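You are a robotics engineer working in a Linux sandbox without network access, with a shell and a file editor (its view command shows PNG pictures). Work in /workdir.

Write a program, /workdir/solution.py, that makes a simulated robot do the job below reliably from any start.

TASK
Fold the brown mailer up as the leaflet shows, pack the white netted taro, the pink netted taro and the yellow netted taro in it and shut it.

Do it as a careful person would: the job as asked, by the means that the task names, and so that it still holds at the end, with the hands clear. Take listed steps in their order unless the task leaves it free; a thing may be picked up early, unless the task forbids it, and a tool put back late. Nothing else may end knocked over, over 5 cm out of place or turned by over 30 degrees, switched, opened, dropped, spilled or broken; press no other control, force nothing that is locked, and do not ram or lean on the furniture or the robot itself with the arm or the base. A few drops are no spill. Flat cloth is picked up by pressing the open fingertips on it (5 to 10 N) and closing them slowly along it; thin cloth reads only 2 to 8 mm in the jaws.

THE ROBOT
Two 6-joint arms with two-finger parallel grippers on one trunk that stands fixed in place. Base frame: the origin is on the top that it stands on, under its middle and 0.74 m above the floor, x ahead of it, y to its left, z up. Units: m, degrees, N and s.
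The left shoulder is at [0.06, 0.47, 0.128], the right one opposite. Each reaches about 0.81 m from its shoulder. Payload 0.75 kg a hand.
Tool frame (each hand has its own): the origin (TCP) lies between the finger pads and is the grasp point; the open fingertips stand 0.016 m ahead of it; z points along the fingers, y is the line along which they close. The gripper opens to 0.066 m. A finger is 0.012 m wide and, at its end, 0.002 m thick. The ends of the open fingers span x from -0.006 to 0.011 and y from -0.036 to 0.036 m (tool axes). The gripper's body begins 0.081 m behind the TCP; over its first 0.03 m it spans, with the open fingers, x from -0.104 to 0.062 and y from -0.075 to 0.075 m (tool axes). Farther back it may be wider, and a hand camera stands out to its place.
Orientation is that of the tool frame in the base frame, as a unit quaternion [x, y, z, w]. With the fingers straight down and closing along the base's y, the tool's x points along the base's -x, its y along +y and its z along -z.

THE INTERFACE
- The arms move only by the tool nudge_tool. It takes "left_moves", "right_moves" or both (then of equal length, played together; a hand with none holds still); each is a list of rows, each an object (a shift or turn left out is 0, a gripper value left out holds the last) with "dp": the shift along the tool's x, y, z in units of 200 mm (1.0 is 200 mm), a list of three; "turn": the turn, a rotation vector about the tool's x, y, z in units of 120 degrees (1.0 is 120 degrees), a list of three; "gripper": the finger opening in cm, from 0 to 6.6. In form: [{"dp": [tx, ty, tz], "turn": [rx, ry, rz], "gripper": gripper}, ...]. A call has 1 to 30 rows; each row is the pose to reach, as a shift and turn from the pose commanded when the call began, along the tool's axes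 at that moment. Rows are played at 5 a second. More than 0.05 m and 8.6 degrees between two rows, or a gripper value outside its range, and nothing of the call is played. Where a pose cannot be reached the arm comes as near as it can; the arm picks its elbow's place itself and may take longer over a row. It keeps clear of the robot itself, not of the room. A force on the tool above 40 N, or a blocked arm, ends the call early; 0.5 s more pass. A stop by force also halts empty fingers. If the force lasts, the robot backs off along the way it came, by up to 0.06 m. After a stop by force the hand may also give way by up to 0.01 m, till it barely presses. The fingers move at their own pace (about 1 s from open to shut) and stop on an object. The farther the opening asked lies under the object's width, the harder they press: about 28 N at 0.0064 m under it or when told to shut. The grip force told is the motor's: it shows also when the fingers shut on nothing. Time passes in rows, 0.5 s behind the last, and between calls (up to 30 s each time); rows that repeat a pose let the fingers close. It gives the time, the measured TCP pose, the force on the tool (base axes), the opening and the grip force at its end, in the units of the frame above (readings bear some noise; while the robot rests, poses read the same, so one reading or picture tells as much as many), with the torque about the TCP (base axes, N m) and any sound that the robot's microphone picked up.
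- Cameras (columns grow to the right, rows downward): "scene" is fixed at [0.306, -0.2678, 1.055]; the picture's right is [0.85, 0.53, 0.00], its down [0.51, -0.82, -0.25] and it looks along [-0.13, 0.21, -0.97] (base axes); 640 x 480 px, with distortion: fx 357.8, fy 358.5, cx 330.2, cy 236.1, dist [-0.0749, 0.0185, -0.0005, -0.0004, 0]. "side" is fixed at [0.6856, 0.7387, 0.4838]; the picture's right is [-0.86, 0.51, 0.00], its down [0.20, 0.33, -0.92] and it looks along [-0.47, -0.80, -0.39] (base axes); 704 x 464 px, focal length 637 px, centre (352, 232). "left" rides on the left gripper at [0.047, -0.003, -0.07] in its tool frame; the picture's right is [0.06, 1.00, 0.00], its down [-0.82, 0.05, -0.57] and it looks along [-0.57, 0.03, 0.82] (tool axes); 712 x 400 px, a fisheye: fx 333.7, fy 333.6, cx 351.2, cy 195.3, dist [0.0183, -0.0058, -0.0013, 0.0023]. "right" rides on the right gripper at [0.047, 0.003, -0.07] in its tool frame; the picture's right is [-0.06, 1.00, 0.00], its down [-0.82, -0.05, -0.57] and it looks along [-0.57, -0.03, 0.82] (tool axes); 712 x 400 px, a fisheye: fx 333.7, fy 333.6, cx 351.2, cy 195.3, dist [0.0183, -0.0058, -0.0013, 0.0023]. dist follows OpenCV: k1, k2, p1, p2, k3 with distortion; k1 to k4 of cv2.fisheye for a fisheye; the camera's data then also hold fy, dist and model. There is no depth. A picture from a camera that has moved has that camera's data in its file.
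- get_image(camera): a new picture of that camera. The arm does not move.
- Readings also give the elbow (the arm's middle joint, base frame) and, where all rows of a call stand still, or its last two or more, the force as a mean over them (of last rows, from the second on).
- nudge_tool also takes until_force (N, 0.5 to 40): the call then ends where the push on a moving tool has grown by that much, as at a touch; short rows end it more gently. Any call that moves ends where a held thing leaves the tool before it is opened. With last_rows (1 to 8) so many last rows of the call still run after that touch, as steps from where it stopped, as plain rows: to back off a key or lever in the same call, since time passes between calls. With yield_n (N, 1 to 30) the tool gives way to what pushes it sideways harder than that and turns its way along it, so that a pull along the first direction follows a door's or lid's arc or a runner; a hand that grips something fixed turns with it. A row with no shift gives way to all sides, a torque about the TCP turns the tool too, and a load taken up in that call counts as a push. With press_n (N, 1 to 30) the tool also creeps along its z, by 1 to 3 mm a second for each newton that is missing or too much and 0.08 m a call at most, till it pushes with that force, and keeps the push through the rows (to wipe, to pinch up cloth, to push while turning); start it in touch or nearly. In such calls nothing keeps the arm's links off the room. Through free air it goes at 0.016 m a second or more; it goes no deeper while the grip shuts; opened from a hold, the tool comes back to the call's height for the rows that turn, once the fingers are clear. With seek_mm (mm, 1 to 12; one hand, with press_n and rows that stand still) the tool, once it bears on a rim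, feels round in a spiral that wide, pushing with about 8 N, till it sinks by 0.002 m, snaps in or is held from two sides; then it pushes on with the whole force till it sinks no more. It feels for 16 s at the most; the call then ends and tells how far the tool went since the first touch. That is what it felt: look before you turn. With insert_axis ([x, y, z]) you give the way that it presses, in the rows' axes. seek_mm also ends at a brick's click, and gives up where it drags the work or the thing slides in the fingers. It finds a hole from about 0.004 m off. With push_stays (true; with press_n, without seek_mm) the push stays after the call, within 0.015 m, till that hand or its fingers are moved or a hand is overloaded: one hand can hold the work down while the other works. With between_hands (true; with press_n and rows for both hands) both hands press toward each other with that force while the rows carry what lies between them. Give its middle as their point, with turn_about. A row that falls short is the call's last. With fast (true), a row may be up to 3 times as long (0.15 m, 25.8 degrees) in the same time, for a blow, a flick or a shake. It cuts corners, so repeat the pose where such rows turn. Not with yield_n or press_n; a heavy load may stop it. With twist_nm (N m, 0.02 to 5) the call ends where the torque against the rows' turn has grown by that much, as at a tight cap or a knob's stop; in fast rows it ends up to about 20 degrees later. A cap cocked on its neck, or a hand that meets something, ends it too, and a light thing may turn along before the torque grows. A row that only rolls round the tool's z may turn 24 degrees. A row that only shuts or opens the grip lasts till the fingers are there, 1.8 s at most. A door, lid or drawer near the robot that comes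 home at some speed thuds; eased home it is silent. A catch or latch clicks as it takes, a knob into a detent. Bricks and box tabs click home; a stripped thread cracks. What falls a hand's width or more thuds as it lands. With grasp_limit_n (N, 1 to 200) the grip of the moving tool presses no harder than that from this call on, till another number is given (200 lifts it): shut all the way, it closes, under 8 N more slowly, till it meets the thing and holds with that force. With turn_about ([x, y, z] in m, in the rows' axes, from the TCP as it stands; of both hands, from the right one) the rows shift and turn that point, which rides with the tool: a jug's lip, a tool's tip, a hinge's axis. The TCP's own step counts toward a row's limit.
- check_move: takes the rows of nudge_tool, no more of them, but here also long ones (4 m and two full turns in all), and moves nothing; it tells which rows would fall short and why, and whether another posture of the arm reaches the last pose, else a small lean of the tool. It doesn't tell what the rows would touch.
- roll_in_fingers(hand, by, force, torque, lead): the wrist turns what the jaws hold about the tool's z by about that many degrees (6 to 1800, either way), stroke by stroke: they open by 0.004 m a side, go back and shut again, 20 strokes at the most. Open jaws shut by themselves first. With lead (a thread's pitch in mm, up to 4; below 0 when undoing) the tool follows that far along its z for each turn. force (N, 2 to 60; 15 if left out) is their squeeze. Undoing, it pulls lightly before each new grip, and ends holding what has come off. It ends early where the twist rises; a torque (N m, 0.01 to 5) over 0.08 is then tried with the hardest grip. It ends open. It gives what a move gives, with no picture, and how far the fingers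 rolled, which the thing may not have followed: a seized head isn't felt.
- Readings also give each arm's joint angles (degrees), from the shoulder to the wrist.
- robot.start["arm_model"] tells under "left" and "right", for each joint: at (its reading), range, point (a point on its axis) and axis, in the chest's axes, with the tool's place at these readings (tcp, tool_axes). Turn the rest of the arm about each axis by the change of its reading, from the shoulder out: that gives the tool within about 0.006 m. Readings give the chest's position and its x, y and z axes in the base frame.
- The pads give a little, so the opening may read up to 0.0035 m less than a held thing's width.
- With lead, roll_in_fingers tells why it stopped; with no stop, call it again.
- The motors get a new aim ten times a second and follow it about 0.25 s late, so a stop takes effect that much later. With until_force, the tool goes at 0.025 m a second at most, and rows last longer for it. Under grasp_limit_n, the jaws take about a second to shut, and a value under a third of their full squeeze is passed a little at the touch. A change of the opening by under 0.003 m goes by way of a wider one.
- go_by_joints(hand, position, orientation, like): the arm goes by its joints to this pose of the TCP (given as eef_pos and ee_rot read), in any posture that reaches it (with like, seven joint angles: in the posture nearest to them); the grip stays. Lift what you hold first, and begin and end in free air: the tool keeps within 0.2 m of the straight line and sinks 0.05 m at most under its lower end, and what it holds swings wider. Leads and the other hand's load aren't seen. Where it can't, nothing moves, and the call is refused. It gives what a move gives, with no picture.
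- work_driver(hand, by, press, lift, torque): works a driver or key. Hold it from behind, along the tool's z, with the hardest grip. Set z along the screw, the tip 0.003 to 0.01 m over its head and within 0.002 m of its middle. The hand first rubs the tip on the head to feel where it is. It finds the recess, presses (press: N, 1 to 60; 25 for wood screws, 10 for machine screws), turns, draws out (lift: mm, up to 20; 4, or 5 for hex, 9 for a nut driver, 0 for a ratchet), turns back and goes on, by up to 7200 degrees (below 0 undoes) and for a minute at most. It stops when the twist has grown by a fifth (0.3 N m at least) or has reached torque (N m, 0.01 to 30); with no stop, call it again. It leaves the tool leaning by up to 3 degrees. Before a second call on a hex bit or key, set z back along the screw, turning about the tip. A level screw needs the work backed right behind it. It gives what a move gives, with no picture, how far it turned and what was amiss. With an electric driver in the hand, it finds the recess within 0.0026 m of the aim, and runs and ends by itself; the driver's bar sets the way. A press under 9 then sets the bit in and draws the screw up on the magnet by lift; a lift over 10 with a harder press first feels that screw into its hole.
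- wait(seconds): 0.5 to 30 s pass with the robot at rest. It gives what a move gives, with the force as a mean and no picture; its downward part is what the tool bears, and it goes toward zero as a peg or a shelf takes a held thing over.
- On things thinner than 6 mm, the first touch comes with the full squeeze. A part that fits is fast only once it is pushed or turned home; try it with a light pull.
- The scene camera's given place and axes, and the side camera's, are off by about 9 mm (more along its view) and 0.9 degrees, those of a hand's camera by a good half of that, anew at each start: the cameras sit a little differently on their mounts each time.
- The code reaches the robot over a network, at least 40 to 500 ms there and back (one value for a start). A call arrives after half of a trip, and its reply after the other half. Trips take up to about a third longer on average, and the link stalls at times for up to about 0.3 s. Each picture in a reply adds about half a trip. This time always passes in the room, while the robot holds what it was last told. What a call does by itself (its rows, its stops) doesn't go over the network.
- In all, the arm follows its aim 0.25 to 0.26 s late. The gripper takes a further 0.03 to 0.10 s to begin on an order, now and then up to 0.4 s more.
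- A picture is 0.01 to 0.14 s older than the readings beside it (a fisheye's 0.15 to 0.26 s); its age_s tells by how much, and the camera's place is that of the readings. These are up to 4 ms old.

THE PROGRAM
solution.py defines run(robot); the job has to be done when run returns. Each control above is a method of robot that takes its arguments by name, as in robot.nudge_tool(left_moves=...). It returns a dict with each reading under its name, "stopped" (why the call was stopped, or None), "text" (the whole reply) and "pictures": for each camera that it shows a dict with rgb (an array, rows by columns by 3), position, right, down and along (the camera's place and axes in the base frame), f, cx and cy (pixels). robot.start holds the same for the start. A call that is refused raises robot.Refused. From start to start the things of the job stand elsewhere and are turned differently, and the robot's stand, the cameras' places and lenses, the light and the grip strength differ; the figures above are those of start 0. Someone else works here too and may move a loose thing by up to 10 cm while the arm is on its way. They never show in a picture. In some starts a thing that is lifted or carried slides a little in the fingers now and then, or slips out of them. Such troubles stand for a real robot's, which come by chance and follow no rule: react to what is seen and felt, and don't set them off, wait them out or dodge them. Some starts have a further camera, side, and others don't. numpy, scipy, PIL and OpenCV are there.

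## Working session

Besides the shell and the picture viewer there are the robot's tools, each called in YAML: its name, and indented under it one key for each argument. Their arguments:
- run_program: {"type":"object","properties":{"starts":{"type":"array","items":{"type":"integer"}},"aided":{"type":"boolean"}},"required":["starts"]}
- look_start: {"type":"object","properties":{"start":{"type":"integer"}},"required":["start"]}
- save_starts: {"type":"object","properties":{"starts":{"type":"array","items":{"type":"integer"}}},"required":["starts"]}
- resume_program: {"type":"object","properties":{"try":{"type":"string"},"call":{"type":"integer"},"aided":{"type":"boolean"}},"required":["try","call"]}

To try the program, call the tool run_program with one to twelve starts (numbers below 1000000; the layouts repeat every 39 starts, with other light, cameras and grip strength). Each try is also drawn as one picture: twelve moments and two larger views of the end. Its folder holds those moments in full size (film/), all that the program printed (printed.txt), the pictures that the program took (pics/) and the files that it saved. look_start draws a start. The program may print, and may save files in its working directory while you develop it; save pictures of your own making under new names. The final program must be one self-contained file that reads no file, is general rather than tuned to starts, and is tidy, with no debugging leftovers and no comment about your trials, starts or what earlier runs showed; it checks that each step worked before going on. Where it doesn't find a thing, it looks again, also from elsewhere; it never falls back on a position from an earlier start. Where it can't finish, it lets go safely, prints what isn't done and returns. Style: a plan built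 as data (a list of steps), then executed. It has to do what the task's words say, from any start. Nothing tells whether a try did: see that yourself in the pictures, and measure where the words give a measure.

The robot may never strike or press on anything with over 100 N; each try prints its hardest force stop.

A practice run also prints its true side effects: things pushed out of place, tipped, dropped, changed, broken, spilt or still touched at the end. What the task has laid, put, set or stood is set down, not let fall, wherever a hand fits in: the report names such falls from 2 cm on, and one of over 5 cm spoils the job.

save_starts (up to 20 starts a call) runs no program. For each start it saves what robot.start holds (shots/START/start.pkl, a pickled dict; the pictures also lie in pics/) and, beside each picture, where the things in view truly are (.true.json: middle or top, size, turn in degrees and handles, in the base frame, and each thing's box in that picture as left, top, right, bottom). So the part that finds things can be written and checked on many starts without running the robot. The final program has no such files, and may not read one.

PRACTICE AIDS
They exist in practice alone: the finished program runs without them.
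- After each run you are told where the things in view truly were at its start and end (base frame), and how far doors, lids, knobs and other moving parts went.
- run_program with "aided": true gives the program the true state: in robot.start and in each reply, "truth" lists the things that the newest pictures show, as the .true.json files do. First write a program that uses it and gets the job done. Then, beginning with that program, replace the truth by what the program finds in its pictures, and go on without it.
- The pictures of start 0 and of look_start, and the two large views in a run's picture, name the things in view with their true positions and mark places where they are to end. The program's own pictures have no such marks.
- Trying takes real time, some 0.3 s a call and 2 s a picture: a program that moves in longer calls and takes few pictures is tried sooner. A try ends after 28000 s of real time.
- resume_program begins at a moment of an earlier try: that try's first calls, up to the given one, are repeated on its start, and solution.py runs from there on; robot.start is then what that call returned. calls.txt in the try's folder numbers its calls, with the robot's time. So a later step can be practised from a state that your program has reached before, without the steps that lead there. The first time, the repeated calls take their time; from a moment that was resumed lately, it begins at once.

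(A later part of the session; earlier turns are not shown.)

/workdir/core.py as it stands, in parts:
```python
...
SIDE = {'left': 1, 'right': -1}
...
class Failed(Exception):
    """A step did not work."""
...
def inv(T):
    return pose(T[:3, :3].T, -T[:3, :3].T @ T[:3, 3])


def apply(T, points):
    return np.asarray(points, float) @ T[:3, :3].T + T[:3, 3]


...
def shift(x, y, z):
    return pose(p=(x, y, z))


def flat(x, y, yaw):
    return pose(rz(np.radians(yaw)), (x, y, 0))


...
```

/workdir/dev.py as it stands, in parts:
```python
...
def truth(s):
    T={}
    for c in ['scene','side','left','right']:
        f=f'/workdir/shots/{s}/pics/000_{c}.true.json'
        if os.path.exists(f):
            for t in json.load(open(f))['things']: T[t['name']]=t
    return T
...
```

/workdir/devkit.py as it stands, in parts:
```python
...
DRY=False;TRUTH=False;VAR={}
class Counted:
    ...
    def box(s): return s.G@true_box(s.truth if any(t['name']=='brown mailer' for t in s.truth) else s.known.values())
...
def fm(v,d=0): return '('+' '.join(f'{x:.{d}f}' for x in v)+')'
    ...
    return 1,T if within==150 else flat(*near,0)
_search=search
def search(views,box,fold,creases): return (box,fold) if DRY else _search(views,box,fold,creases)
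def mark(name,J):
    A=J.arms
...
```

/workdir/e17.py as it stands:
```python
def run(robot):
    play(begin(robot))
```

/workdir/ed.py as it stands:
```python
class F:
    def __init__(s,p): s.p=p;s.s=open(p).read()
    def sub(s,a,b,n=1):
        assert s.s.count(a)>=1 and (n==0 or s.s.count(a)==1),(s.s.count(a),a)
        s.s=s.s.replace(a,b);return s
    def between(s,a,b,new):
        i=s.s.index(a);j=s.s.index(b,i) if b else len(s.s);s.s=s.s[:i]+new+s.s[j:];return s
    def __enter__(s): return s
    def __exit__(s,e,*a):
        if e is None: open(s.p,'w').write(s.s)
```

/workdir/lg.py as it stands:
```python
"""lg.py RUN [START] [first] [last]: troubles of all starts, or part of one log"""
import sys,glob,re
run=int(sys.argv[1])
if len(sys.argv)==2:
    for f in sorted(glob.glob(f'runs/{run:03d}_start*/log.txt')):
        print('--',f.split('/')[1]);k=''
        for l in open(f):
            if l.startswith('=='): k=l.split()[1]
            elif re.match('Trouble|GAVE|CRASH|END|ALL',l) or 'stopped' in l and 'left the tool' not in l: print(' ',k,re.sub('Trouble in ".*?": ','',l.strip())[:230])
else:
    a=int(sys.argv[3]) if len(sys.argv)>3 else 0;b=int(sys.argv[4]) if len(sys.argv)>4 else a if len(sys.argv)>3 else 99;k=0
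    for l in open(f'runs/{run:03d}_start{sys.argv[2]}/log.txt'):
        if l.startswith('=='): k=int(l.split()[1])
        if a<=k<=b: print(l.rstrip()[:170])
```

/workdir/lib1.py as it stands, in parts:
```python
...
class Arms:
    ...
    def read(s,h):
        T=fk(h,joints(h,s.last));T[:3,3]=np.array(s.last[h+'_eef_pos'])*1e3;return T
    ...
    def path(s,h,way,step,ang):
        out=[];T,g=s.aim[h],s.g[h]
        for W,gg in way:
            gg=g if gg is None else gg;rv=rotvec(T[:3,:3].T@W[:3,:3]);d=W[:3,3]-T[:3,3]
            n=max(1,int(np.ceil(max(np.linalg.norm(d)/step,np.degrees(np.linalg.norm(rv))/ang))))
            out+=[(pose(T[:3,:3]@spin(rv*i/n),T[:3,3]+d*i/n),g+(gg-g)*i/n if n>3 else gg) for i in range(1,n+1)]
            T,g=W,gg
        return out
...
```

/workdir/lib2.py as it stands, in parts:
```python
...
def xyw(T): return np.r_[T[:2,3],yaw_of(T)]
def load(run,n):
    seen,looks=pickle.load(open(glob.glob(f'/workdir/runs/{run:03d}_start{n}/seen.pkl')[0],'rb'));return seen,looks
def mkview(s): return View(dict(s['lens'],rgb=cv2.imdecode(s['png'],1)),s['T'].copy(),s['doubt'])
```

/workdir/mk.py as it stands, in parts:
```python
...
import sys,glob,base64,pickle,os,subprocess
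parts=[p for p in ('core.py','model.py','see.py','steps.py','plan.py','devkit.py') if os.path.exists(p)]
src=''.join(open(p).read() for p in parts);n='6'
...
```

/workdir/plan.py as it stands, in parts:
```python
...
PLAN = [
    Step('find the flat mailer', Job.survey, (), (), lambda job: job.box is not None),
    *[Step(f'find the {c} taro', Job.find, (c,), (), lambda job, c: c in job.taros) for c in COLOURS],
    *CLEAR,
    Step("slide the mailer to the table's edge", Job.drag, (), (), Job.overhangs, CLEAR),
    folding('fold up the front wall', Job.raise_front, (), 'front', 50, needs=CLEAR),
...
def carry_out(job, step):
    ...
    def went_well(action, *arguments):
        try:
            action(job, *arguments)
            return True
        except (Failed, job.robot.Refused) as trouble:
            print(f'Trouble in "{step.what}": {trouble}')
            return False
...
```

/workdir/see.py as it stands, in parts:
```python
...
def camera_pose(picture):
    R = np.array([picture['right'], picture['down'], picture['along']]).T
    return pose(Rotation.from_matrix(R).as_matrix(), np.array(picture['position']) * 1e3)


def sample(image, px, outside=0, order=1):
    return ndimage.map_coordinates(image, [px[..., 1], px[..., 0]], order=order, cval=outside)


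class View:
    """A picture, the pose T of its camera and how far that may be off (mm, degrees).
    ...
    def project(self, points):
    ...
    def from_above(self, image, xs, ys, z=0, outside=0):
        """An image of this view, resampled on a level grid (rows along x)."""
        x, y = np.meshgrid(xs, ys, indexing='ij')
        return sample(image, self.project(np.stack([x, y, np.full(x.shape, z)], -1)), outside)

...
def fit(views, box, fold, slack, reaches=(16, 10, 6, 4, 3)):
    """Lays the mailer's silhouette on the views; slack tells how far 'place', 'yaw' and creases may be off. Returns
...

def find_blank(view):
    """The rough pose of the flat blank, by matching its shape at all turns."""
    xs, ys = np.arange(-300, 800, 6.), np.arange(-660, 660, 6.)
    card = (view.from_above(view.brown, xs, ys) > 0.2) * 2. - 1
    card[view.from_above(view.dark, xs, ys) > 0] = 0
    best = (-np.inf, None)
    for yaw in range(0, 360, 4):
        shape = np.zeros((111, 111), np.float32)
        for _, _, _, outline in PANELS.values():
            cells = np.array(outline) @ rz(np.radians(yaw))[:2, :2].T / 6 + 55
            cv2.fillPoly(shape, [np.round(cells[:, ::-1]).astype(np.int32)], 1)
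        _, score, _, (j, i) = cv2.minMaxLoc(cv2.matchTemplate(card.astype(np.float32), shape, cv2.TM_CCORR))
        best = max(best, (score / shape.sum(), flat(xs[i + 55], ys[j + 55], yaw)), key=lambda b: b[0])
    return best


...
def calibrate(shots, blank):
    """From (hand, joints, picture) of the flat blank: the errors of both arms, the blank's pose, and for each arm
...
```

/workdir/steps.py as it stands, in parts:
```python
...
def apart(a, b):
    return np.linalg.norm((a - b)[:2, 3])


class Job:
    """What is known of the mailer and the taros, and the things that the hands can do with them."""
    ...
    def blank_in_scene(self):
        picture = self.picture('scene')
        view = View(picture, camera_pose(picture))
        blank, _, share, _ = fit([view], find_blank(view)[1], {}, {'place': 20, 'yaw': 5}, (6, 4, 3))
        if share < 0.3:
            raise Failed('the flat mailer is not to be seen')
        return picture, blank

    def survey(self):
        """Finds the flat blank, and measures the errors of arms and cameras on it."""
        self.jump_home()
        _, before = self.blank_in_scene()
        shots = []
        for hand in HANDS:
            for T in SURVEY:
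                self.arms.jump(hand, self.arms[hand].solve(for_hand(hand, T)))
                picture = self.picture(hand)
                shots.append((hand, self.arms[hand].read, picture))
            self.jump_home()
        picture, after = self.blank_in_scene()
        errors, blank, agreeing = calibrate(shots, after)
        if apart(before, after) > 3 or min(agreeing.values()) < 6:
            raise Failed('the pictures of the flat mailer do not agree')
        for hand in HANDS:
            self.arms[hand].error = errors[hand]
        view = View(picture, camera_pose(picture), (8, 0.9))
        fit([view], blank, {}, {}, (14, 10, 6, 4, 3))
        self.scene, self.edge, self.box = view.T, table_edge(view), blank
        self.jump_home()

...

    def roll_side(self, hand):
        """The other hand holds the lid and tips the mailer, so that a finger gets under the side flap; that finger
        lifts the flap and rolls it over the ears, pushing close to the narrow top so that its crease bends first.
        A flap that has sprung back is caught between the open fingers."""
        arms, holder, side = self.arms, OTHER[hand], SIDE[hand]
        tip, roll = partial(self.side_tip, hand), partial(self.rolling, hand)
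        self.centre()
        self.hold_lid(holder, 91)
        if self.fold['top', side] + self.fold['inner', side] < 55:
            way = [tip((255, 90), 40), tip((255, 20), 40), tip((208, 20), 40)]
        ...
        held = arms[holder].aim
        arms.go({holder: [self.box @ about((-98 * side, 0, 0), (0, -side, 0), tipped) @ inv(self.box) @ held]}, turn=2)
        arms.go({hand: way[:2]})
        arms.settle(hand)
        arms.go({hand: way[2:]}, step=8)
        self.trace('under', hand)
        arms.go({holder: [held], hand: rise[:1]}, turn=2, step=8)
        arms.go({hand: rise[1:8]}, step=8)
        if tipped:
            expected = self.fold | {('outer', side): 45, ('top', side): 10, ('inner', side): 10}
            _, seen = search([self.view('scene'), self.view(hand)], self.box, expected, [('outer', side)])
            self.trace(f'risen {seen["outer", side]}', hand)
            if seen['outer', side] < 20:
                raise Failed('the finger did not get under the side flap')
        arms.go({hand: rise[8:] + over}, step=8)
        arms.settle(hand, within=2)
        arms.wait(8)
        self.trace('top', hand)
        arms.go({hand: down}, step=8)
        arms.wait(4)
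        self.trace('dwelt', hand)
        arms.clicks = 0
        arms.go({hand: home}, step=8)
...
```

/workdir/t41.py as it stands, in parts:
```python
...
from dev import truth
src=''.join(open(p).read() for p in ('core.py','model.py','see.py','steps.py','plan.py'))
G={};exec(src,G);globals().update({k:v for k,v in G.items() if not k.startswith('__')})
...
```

View /workdir/v/a.png

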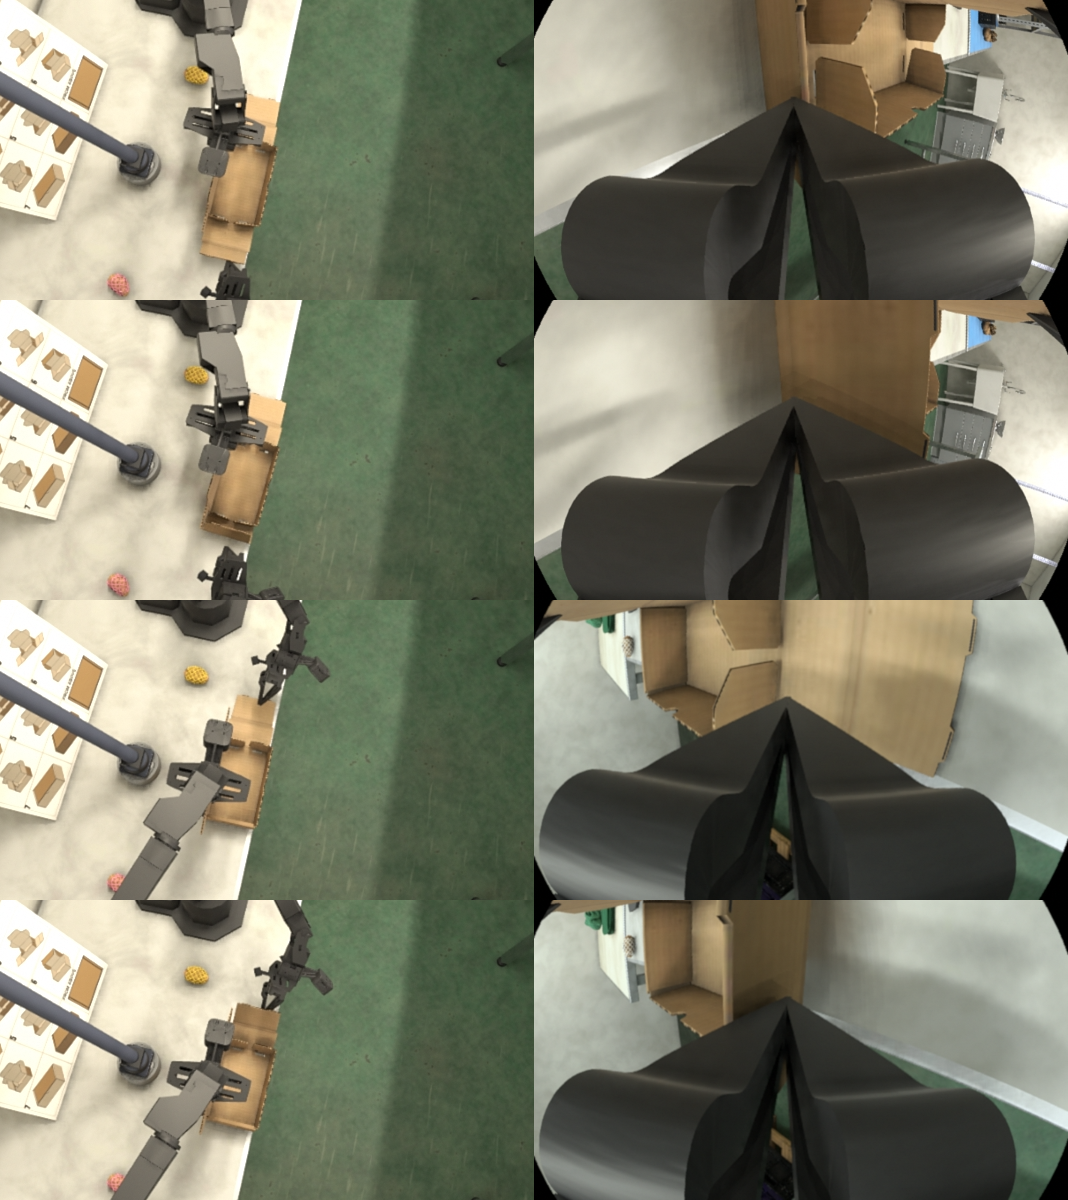

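```bash
cd /workdir && cat > t44.py <<'E'
from lib2 import *
for f in sorted(glob.glob('runs/053_start*/seen.pkl')):
    seen,looks=pickle.load(open(f,'rb'));log=open(f.replace('seen.pkl','log.txt')).read()
    for m in re.finditer(r'risen \S+ #(\d+)\] d\((\S+) (\S+) (\S+)\)(.*?)\|',log):
        n=int(m[1]);s=[s for s in seen if s['n']==n-1][0];L=[l for l in looks if l['n']<n][-1];box=L['got'][0]
        side=SIDE[s['camera']]
        if abs(float(m[2]))>15: box=box@shift(-25*side,0,0)
        v=mkview(s);o=[]
        for us,vs in (((165,205),(0,45)),((150,190),(10,45)),((175,215),(-10,45))):
            u,w=np.meshgrid(np.linspace(*us,8)*side,np.linspace(*vs,8));P=apply(box,np.stack([u,w,u*0+3],-1))
            o.append(sample(v.card,v.project(P),np.nan).mean())
        print(f[5:16],n,s['camera'],fm(o,2),m[5])
E
python t44.py
```

```text
053_start62 559 right (-1.00 -1.00 -1.00)  t1 o-=49 t-=9 i-=8 be-=87 
053_start62 644 left (-1.00 -1.00 -1.00)  t1 i+=8 t+=9 o+=49 
053_start63 511 right (nan nan nan)  o-=49 t-=8 i-=8 
053_start63 630 left (nan nan nan)  o+=50 t+=8 i+=8 be+=86 
053_start64 455 right (-1.00 -1.00 -1.00)  i-=8 t-=8 o-=49 be-=86 
053_start64 530 left (nan nan nan)  t1 i+=8 t+=8 o+=49 
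053_start65 480 right (nan nan nan)  o-=21 t-=34 i-=11 
053_start65 536 right (nan nan nan)  
053_start65 721 left (nan nan nan)  
053_start65 846 left (nan nan nan)  t1 o+=50 t+=8 i+=8 
053_start66 487 right (nan nan nan)  t1 i-=8 t-=8 o-=50 be-=86 
053_start66 587 left (nan nan nan)  t1 o+=48 t+=9 i+=8 
053_start67 507 right (nan nan -1.00)  t-=8 i-=8 o-=48 
053_start67 590 left (nan nan nan)  t2 o+=48 t+=9 i+=8 be+=85 
053_start70 488 right (-1.00 -1.00 -1.00)  o-=48 i-=8 t-=8 be-=86 
053_start70 601 left (-1.00 -1.00 -1.00)  t1 o+=49 t+=9 i+=8 be+=86 
053_start72 450 right (nan nan nan)  i-=8 t-=9 o-=48 be-=86 
053_start72 530 left (-1.00 -1.00 -1.00)  t1 o+=50 t+=8 i+=8 
```

```bash
cd /workdir && sed -i 's/((165,205),(0,45)),((150,190),(10,45)),((175,215),(-10,45))/((165,205),(0,45)),((150,190),(0,25)),((170,205),(-10,25))/; s/sample(v.card,v.project(P),np.nan).mean())/sample(v.card,v.project(P)).mean())/' t44.py && python t44.py
```

```text
053_start62 559 right (-1.00 -1.00 -1.00)  t1 o-=49 t-=9 i-=8 be-=87 
053_start62 644 left (-1.00 -1.00 -1.00)  t1 i+=8 t+=9 o+=49 
053_start63 511 right (-0.94 -1.00 -1.00)  o-=49 t-=8 i-=8 
053_start63 630 left (-0.86 -1.00 -1.00)  o+=50 t+=8 i+=8 be+=86 
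053_start64 455 right (-1.00 -1.00 -1.00)  i-=8 t-=8 o-=49 be-=86 
053_start64 530 left (-0.91 -1.00 -1.00)  t1 i+=8 t+=8 o+=49 
053_start65 480 right (-0.45 0.23 -0.59)  o-=21 t-=34 i-=11 
053_start65 536 right (-0.95 -1.00 -1.00)  
053_start65 721 left (0.80 1.00 1.00)  
053_start65 846 left (-0.88 -1.00 -1.00)  t1 o+=50 t+=8 i+=8 
053_start66 487 right (-0.92 -1.00 -1.00)  t1 i-=8 t-=8 o-=50 be-=86 
053_start66 587 left (-0.94 -1.00 -1.00)  t1 o+=48 t+=9 i+=8 
053_start67 507 right (-0.98 -1.00 -1.00)  t-=8 i-=8 o-=48 
053_start67 590 left (-0.81 -1.00 -1.00)  t2 o+=48 t+=9 i+=8 be+=85 
053_start70 488 right (-1.00 -1.00 -1.00)  o-=48 i-=8 t-=8 be-=86 
053_start70 601 left (-1.00 -1.00 -1.00)  t1 o+=49 t+=9 i+=8 be+=86 
053_start72 450 right (-0.75 -1.00 -1.00)  i-=8 t-=9 o-=48 be-=86 
053_start72 530 left (-1.00 -1.00 -1.00)  t1 o+=50 t+=8 i+=8 
```

```bash
cd /workdir && python - <<'E'
from ed import F
with F('steps.py') as f:
    f.sub("""        if tipped:
            expected = self.fold | {('outer', side): 45, ('top', side): 10, ('inner', side): 10}
            _, seen = search([self.view('scene'), self.view(hand)], self.box, expected, [('outer', side)])
            self.trace(f'risen {seen["outer", side]}', hand)
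            if seen['outer', side] < 20:
                raise Failed('the finger did not get under the side flap')
""","""        self.trace('risen', hand)
        if tipped and self.flap_lies_flat(hand):
            raise Failed('the finger did not get under the side flap')
""")
    f.sub("""    def roll_side(self, hand):
""","""    def flap_lies_flat(self, hand):
        \"\"\"Whether a hand's camera sees card on the table at its side of the mailer.\"\"\"
        view = self.view(hand)
        points = [(u * SIDE[hand], v, 3) for u in range(150, 191, 5) for v in range(0, 26, 5)]
        return sample(view.card, view.project(apply(self.box, points))).mean() > -0.3

    def roll_side(self, hand):
""")
with F('devkit.py') as f:
    f.sub("""_search=search
def search(views,box,fold,creases): return (box,fold) if DRY else _search(views,box,fold,creases)
""","""_flat=Job.flap_lies_flat
Job.flap_lies_flat=lambda J,h: not DRY and _flat(J,h)
""")
E
python lg.py 53 70 10; python lg.py 53 72 10; python lg.py 53 62 4 9 | head -60
```

```text
== 10 fold up the back wall
[tipped #251] d(-1 -1 0) t7 o-=3 t-=3 |e(2 -1 2) F(7 -6 1) g2
[under #260] d(-11 -8 3) t7 front=96 be+=14 |e(4 -0 -4) F(9 2 1) g66 |e(-8 -8 -2) F(-9 3 -0) g3
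EXC Failed('a move was stopped: a hand is held back') ['raise_back:1192', 'pinch_flat_ear:1181', 'settle:320', 'go:299']
[exc #265] d(14 18 2) t3 front=90 be+=34 |e(1 -0 -2) F(-1 2 2) g8 |e(15 17 -0) F(3 -3 -2) g2
Trouble in "fold up the back wall": a move was stopped: a hand is held back
[look (327 14 92) !be+-16 #285] d(-0 -0 0) front=80 be+=15
[tipped #293] d(-4 -1 -0) t6 front=88 |e(-1 -1 1) F(8 -5 0) g2
[under #302] d(-2 -2 1) t1 be+=35 |e(1 -1 -2) F(5 0 1) g66 |e(-1 -2 -1) F(-6 4 1) g2
[pinched #310] d(-1 -2 -0) t2 be+=44 back=-3 |e(-2 -1 1) F(5 3 5) g2 |e(-1 -2 -2) F(-0 -0 4) g2
[over #323] d(-2 -9 5) be+=-29 back=147 be-=-27 |e(-4 4 3) F(-0 4 8) g3
[look (247 3 92) #336] d(-0 -0 0) front=85 be+=-3 back=87 be-=-13
== 10 fold up the back wall
[tipped #235] d(-3 2 1) t9 o-=6 be-=4 |e(-0 1 1) F(7 -6 0) g2
[under #243] d(-4 -1 2) o-=1 be+=35 |e(2 -1 -2) F(6 1 2) g66 |e(-1 -3 -1) F(-8 5 0) g2
[pinched #251] d(-1 1 1) t1 be+=43 |e(-2 -3 2) F(2 0 1) g2 |e(-0 -0 2) F(2 0 -3) g2
[over #264] d(-2 -13 4) back=148 be+=-31 be-=-28 |e(-2 3 1) F(0 2 6) g3
[look (233 -4 84) #277] d(0 0 -0) back=87 be+=-5 be-=-13
== 4 move the white taro out of the way
   white 0.82 err(1 1 9)
   white 0.80 err(1 1 3)
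[gripped 0 #118] d(0 -0 -0) |e(2 1 -0) F(2 0 1) g40
[down #123] d(0 -0 -0) |e(1 -1 -0) F(1 1 4) g40
   white 0.84 err(-0 0 -2)
[look (185 42 56) #136] d(0 -0 -0)
== 5 move the pink taro out of the way
   pink 0.95 err(3 1 5)
   pink 0.94 err(3 1 5)
[gripped 0 #153] d(0 -0 -0) |e(1 -1 2) F(1 1 -0) g38
[down #160] d(0 -0 -0) |e(2 1 2) F(1 -1 9) g38
   pink 0.96 err(4 2 12)
[look (185 42 56) #173] d(0 0 -0)
== 6 move the yellow taro out of the way
   yellow 0.97 err(-0 -0 5)
   yellow 0.98 err(-0 -0 -1)
[gripped 0 #190] d(0 0 -0) |e(-1 2 -1) F(-1 -0 1) g42
[down #197] d(0 0 -0) |e(0 1 -0) F(0 -1 1) g42
   yellow 0.98 err(2 -1 -0)
[look (185 42 56) #210] d(0 -0 -0)
== 7 slide the mailer to the table's edge
[dragged #219] d(43 97 -16) |e(-4 -1 6) F(-5 -4 0) g7 |e(7 19 4) F(-4 11 5) g8
[look (206 45 75) #233] d(0 0 0)
[dragged #242] d(12 20 -5) |e(-3 -1 6) F(4 4 9) g7 |e(12 11 6) F(-0 9 10) g8
[look (286 10 87) #256] d(1 0 -0)
[dragged #264] d(5 6 -1) |e(-0 -2 6) F(8 7 11) g9 |e(4 6 6) F(-4 8 10) g7
[look (300 3 90) #278] d(0 -0 0)
== 8 fold up the front wall
[front #287] d(4 -4 0) t2 front=134 |e(2 -3 3) F(1 -2 3) g2
[look (296 4 90) #300] d(0 -0 0) front=78
== 9 make the front wall stay upright
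[over #315] d(1 -2 -0) front=146 fe-=-22 fe+=-22 |e(2 0 3) F(-1 1 7) g3
[look (298 -1 90) #328] d(0 -0 0) front=87 fe-=-10 fe+=-10
```

```bash
cd /workdir && python - <<'E'
import cv2
im=cv2.imread('runs/053_start66/film.png');print(im.shape)
E
ls runs/053_start66 runs/053_start66/pics | head -60
```

```text
(1000, 1280, 3)
runs/053_start66:
calls.txt
film
film.png
log.txt
mark_0.pkl
mark_1.pkl
mark_10.pkl
mark_11.pkl
mark_12.pkl
mark_13.pkl
mark_14.pkl
mark_15.pkl
mark_16.pkl
mark_17.pkl
mark_18.pkl
mark_19.pkl
mark_2.pkl
mark_20.pkl
mark_21.pkl
mark_22.pkl
mark_23.pkl
mark_24.pkl
mark_25.pkl
mark_26.pkl
mark_27.pkl
mark_3.pkl
mark_4.pkl
mark_5.pkl
mark_6.pkl
mark_7.pkl
mark_8.pkl
mark_9.pkl
pics
printed.txt
seen.pkl
solution.py

runs/053_start66/pics:
000_left.json
000_left.png
000_right.json
000_right.png
000_scene.json
000_scene.png
000_side.json
000_side.png
005_scene.json
005_scene.png
008_left.json
008_left.png
012_left.json
012_left.png
015_left.json
015_left.png
019_left.json
019_left.png
022_left.json
022_left.png
026_left.json
```

View /workdir/runs/053_start66/film.png

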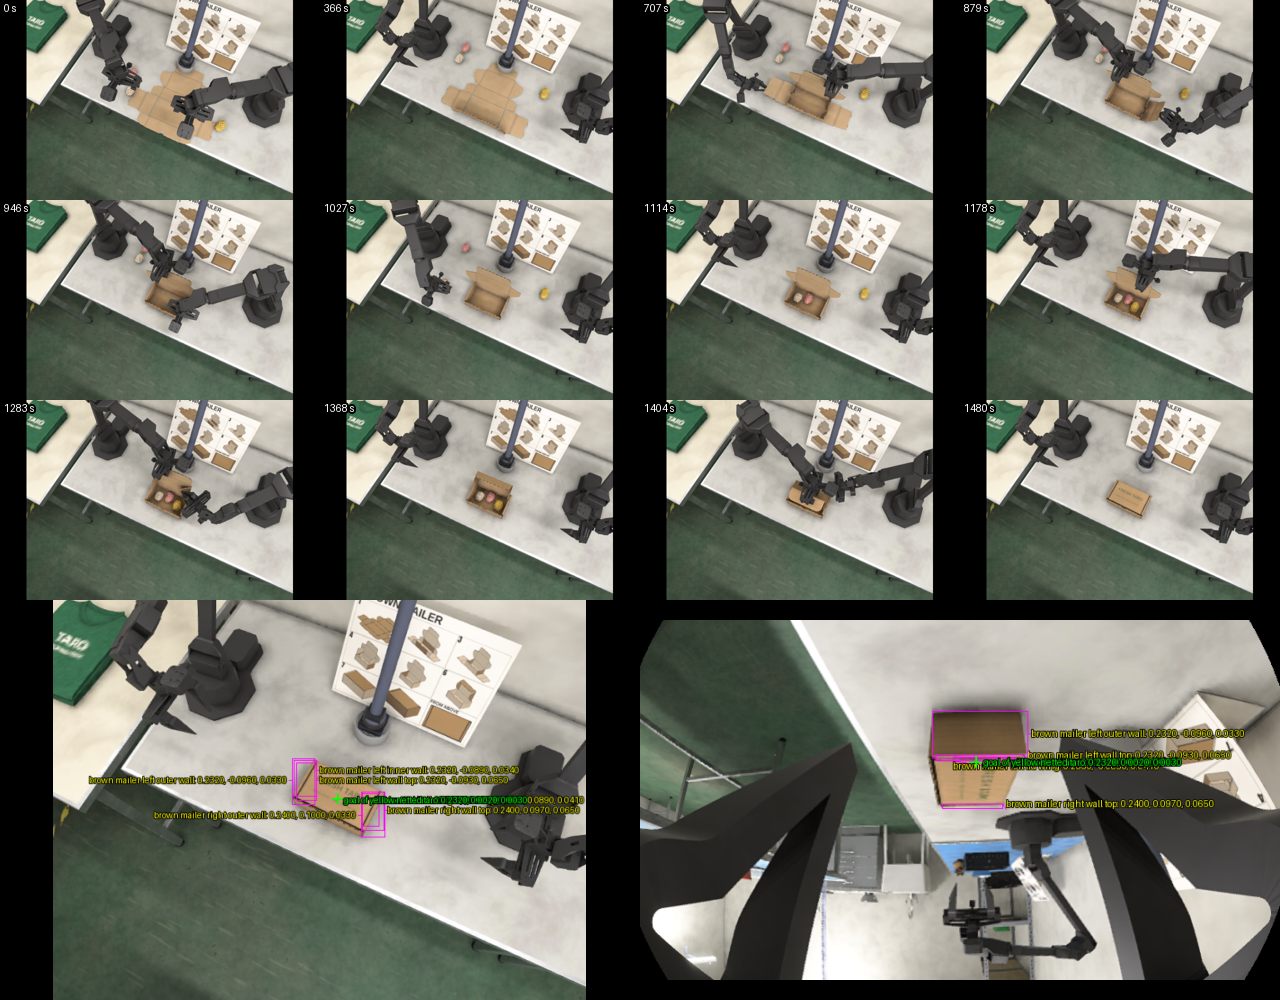

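```bash
cd /workdir && python - <<'E'
from ed import F
with F('see.py') as f:
    f.sub('''def find_blank(view):
    """The rough pose of the flat blank, by matching its shape at all turns."""
    xs, ys = np.arange(-300, 800, 6.), np.arange(-660, 660, 6.)
    card = (view.from_above(view.brown, xs, ys) > 0.2) * 2. - 1
    card[view.from_above(view.dark, xs, ys) > 0] = 0
''','''def find_blank(views):
    """The rough pose of the flat blank, by matching its shape at all turns."""
    xs, ys = np.arange(-300, 800, 6.), np.arange(-660, 660, 6.)
    card = sum(view.from_above(np.where(view.brown > 0.2, 1., -1.) * (1 - view.dark), xs, ys) for view in views)
''')
    f.sub('''        best = max(best, (score / shape.sum(), flat(xs[i + 55], ys[j + 55], yaw)), key=lambda b: b[0])
    return best
''','''        best = max(best, (score / shape.sum(), flat(xs[i + 55], ys[j + 55], yaw)), key=lambda b: b[0])
    return best[1]
''')
with F('steps.py') as f:
    f.sub('''        picture = self.picture('scene')
        view = View(picture, camera_pose(picture))
        blank, _, share, _ = fit([view], find_blank(view)[1], {}, {'place': 20, 'yaw': 5}, (6, 4, 3))
        if share < 0.3:
            raise Failed('the flat mailer is not to be seen')
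        return picture, blank
''','''        """A picture by the scene camera, and the pose of the flat blank if it is seen there."""
        picture = self.picture('scene')
        view = View(picture, camera_pose(picture))
        blank, _, share, _ = fit([view], find_blank([view]), {}, {'place': 20, 'yaw': 5}, (6, 4, 3))
        return picture, blank if share > 0.3 else None
''')
    f.sub('''        errors, blank, agreeing = calibrate(shots, after)
        if apart(before, after) > 3 or min(agreeing.values()) < 6:
''','''        if after is None:
            after = find_blank([View(shot, camera_pose(shot)) for _, _, shot in shots])
        elif before is not None and apart(before, after) > 3:
            raise Failed('the flat mailer has been moved')
        errors, blank, agreeing = calibrate(shots, after)
        if min(agreeing.values()) < 6:
''')
E
cat > t45.py <<'E'
from lib2 import *
import os
def pic(f):
    d=json.load(open(f[:-4]+'.json'));d['rgb']=cv2.imread(f)[...,::-1].copy();return d
for d in sorted(glob.glob('runs/05[23]_start*')):
    n=int(d.split('start')[1]);t=truth(n%39)['brown mailer'];B=flat(*np.array(t['centre'][:2])*1e3,t['yaw'])
    fs=[f for f in sorted(glob.glob(d+'/pics/*.png'),key=lambda f:int(os.path.basename(f).split('_')[0])) if not os.path.basename(f).startswith('000')]
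    sc=[f for f in fs if 'scene' in f][:2];hs=[f for f in fs if 'scene' not in f][:18];o=[]
    for f in sc:
        p=pic(f);v=View(p,camera_pose(p));b0=find_blank([v]);b,_,share,_=fit([v],b0,{},{'place':20,'yaw':5},(6,4,3));o.append(fm(xyw(inv(B)@b0))+fm(xyw(inv(B)@b))+f'{share:.2f}')
    ps=[pic(f) for f in hs];b=find_blank([View(p,camera_pose(p)) for p in ps])
    print(n,*o,'hands',fm(xyw(inv(B)@b)))
E
OMP_NUM_THREADS=1 timeout 550 python t45.py
```

```text
43 (-20 -4 -1)(-9 0 1)0.98 (-20 -4 -1)(-9 0 1)0.97 hands (-2 -6 -1)
52 (-1 1 1)(3 -0 0)0.95 (-1 1 1)(2 -0 0)0.95 hands (-1 -5 1)
53 (-6 -7 -1)(-7 -8 1)0.98 (-6 -7 -1)(-7 -8 1)0.98 hands (-0 4 -1)
54 (-1 -13 -1)(-8 -1 -1)0.95 (-1 -13 -1)(-8 -1 -1)0.95 hands (-6 5 3)
56 (10 12 1)(6 8 -0)0.97 (10 12 1)(6 9 -0)0.97 hands (-11 -3 1)
57 (-18 8 2)(-1 21 1)0.69 (-18 8 2)(-0 21 1)0.71 hands (9 -6 -2)
59 (-16 -1 0)(-13 -5 0)0.96 (-16 -1 0)(-13 -5 0)0.96 hands (17 -3 -4)
61 (-3 14 2)(1 21 1)0.97 (-3 14 2)(1 21 1)0.97 hands (12 -8 -2)
62 (-8 -10 -0)(-8 -8 -0)0.92 (-8 -10 -0)(-8 -8 -0)0.92 hands (-1 2 -0)
63 (-2 -15 -0)(-4 -13 0)0.98 (-2 -15 -0)(-4 -13 0)0.98 hands (-16 -2 -0)
64 (-0 -4 -1)(8 7 -1)0.95 (-0 -4 -1)(8 7 -1)0.95 hands (8 -2 -1)
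65 (-20 10 -1)(-16 11 1)0.98 (-20 10 -1)(-16 11 1)0.98 hands (7 5 -5)
66 (2 -1 -2)(4 -6 -0)0.92 (2 -1 -2)(4 -6 -0)0.93 hands (2 -7 -2)
67 (-1 -4 0)(-3 7 1)0.99 (-1 -4 0)(-3 7 1)0.99 hands (5 -5 0)
70 (-8 13 -2)(-6 14 -0)0.95 (-8 13 -2)(-6 14 -0)0.95 hands (-2 2 -2)
72 (9 3 1)(12 8 1)0.98 (9 3 1)(12 8 1)0.98 hands (-3 4 1)
```

```bash
cd /workdir && cat > final.py <<'E'
"""builds the final solution.py"""
import re,ast
HEAD='''"""Folds a mailer from its flat blank, packs three taros in it and shuts it.

The blank's known outline serves to calibrate arms and cameras, and a model of its panels is laid on the pictures after
each step to see whether that step has worked. The steps are listed in PLAN, at the end of this file.
"""
'''
src=HEAD+''.join(open(p).read() for p in ('core.py','model.py','see.py','steps.py','plan.py'))
src=''.join(l for l in src.splitlines(True) if not re.match(r'\s*self\.(trace|note)\(',l))
tree=ast.parse(src);open('solution.py','w').write(src)
used=[n.id for n in ast.walk(tree) if isinstance(n,ast.Name) and isinstance(n.ctx,ast.Load)]+[n.attr for n in ast.walk(tree) if isinstance(n,ast.Attribute) and isinstance(n.ctx,ast.Load)]
for n in ast.walk(tree):
    if isinstance(n,(ast.FunctionDef,ast.ClassDef)) and n.name not in used and not n.name.startswith('__') and n.name!='run': print('unused def',n.name)
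    if isinstance(n,ast.Name) and isinstance(n.ctx,ast.Store) and n.id not in used and n.id!='_': print('unused name',n.id)
    if isinstance(n,ast.FunctionDef):
        loads={m.id for m in ast.walk(n) if isinstance(m,ast.Name) and isinstance(m.ctx,ast.Load)}
        for m in ast.walk(n):
            if isinstance(m,ast.Name) and isinstance(m.ctx,ast.Store) and m.id not in loads and m.id!='_': print('unused local',n.name,m.id)
        for a in n.args.args:
            if a.arg not in loads and a.arg not in('self','_'): print('unused arg',n.name,a.arg)
print(len(src.splitlines()),'lines; longest',max(map(len,src.splitlines())))
E
python - <<'E'
import os;os.chdir('/workdir')
from ed import F
with F('plan.py') as f:
    f.sub("except (Failed, job.robot.Refused) as trouble:","except (Failed, job.robot.Refused, np.linalg.LinAlgError) as trouble:")
E
python mk.py e17.py && OMP_NUM_THREADS=1 timeout 280 python dry.py 29 2>&1 | grep -v "^jump\|raise_front\|shut>" | cut -c1-200; python final.py; grep -n "trace\|note(\|truth\|open(" solution.py
```

```text
!! 82 set_front>overfold>send apart 297 low 7 {('right', 'back')}
dry ok 467 calls 1050 s
1549 lines; longest 138
```

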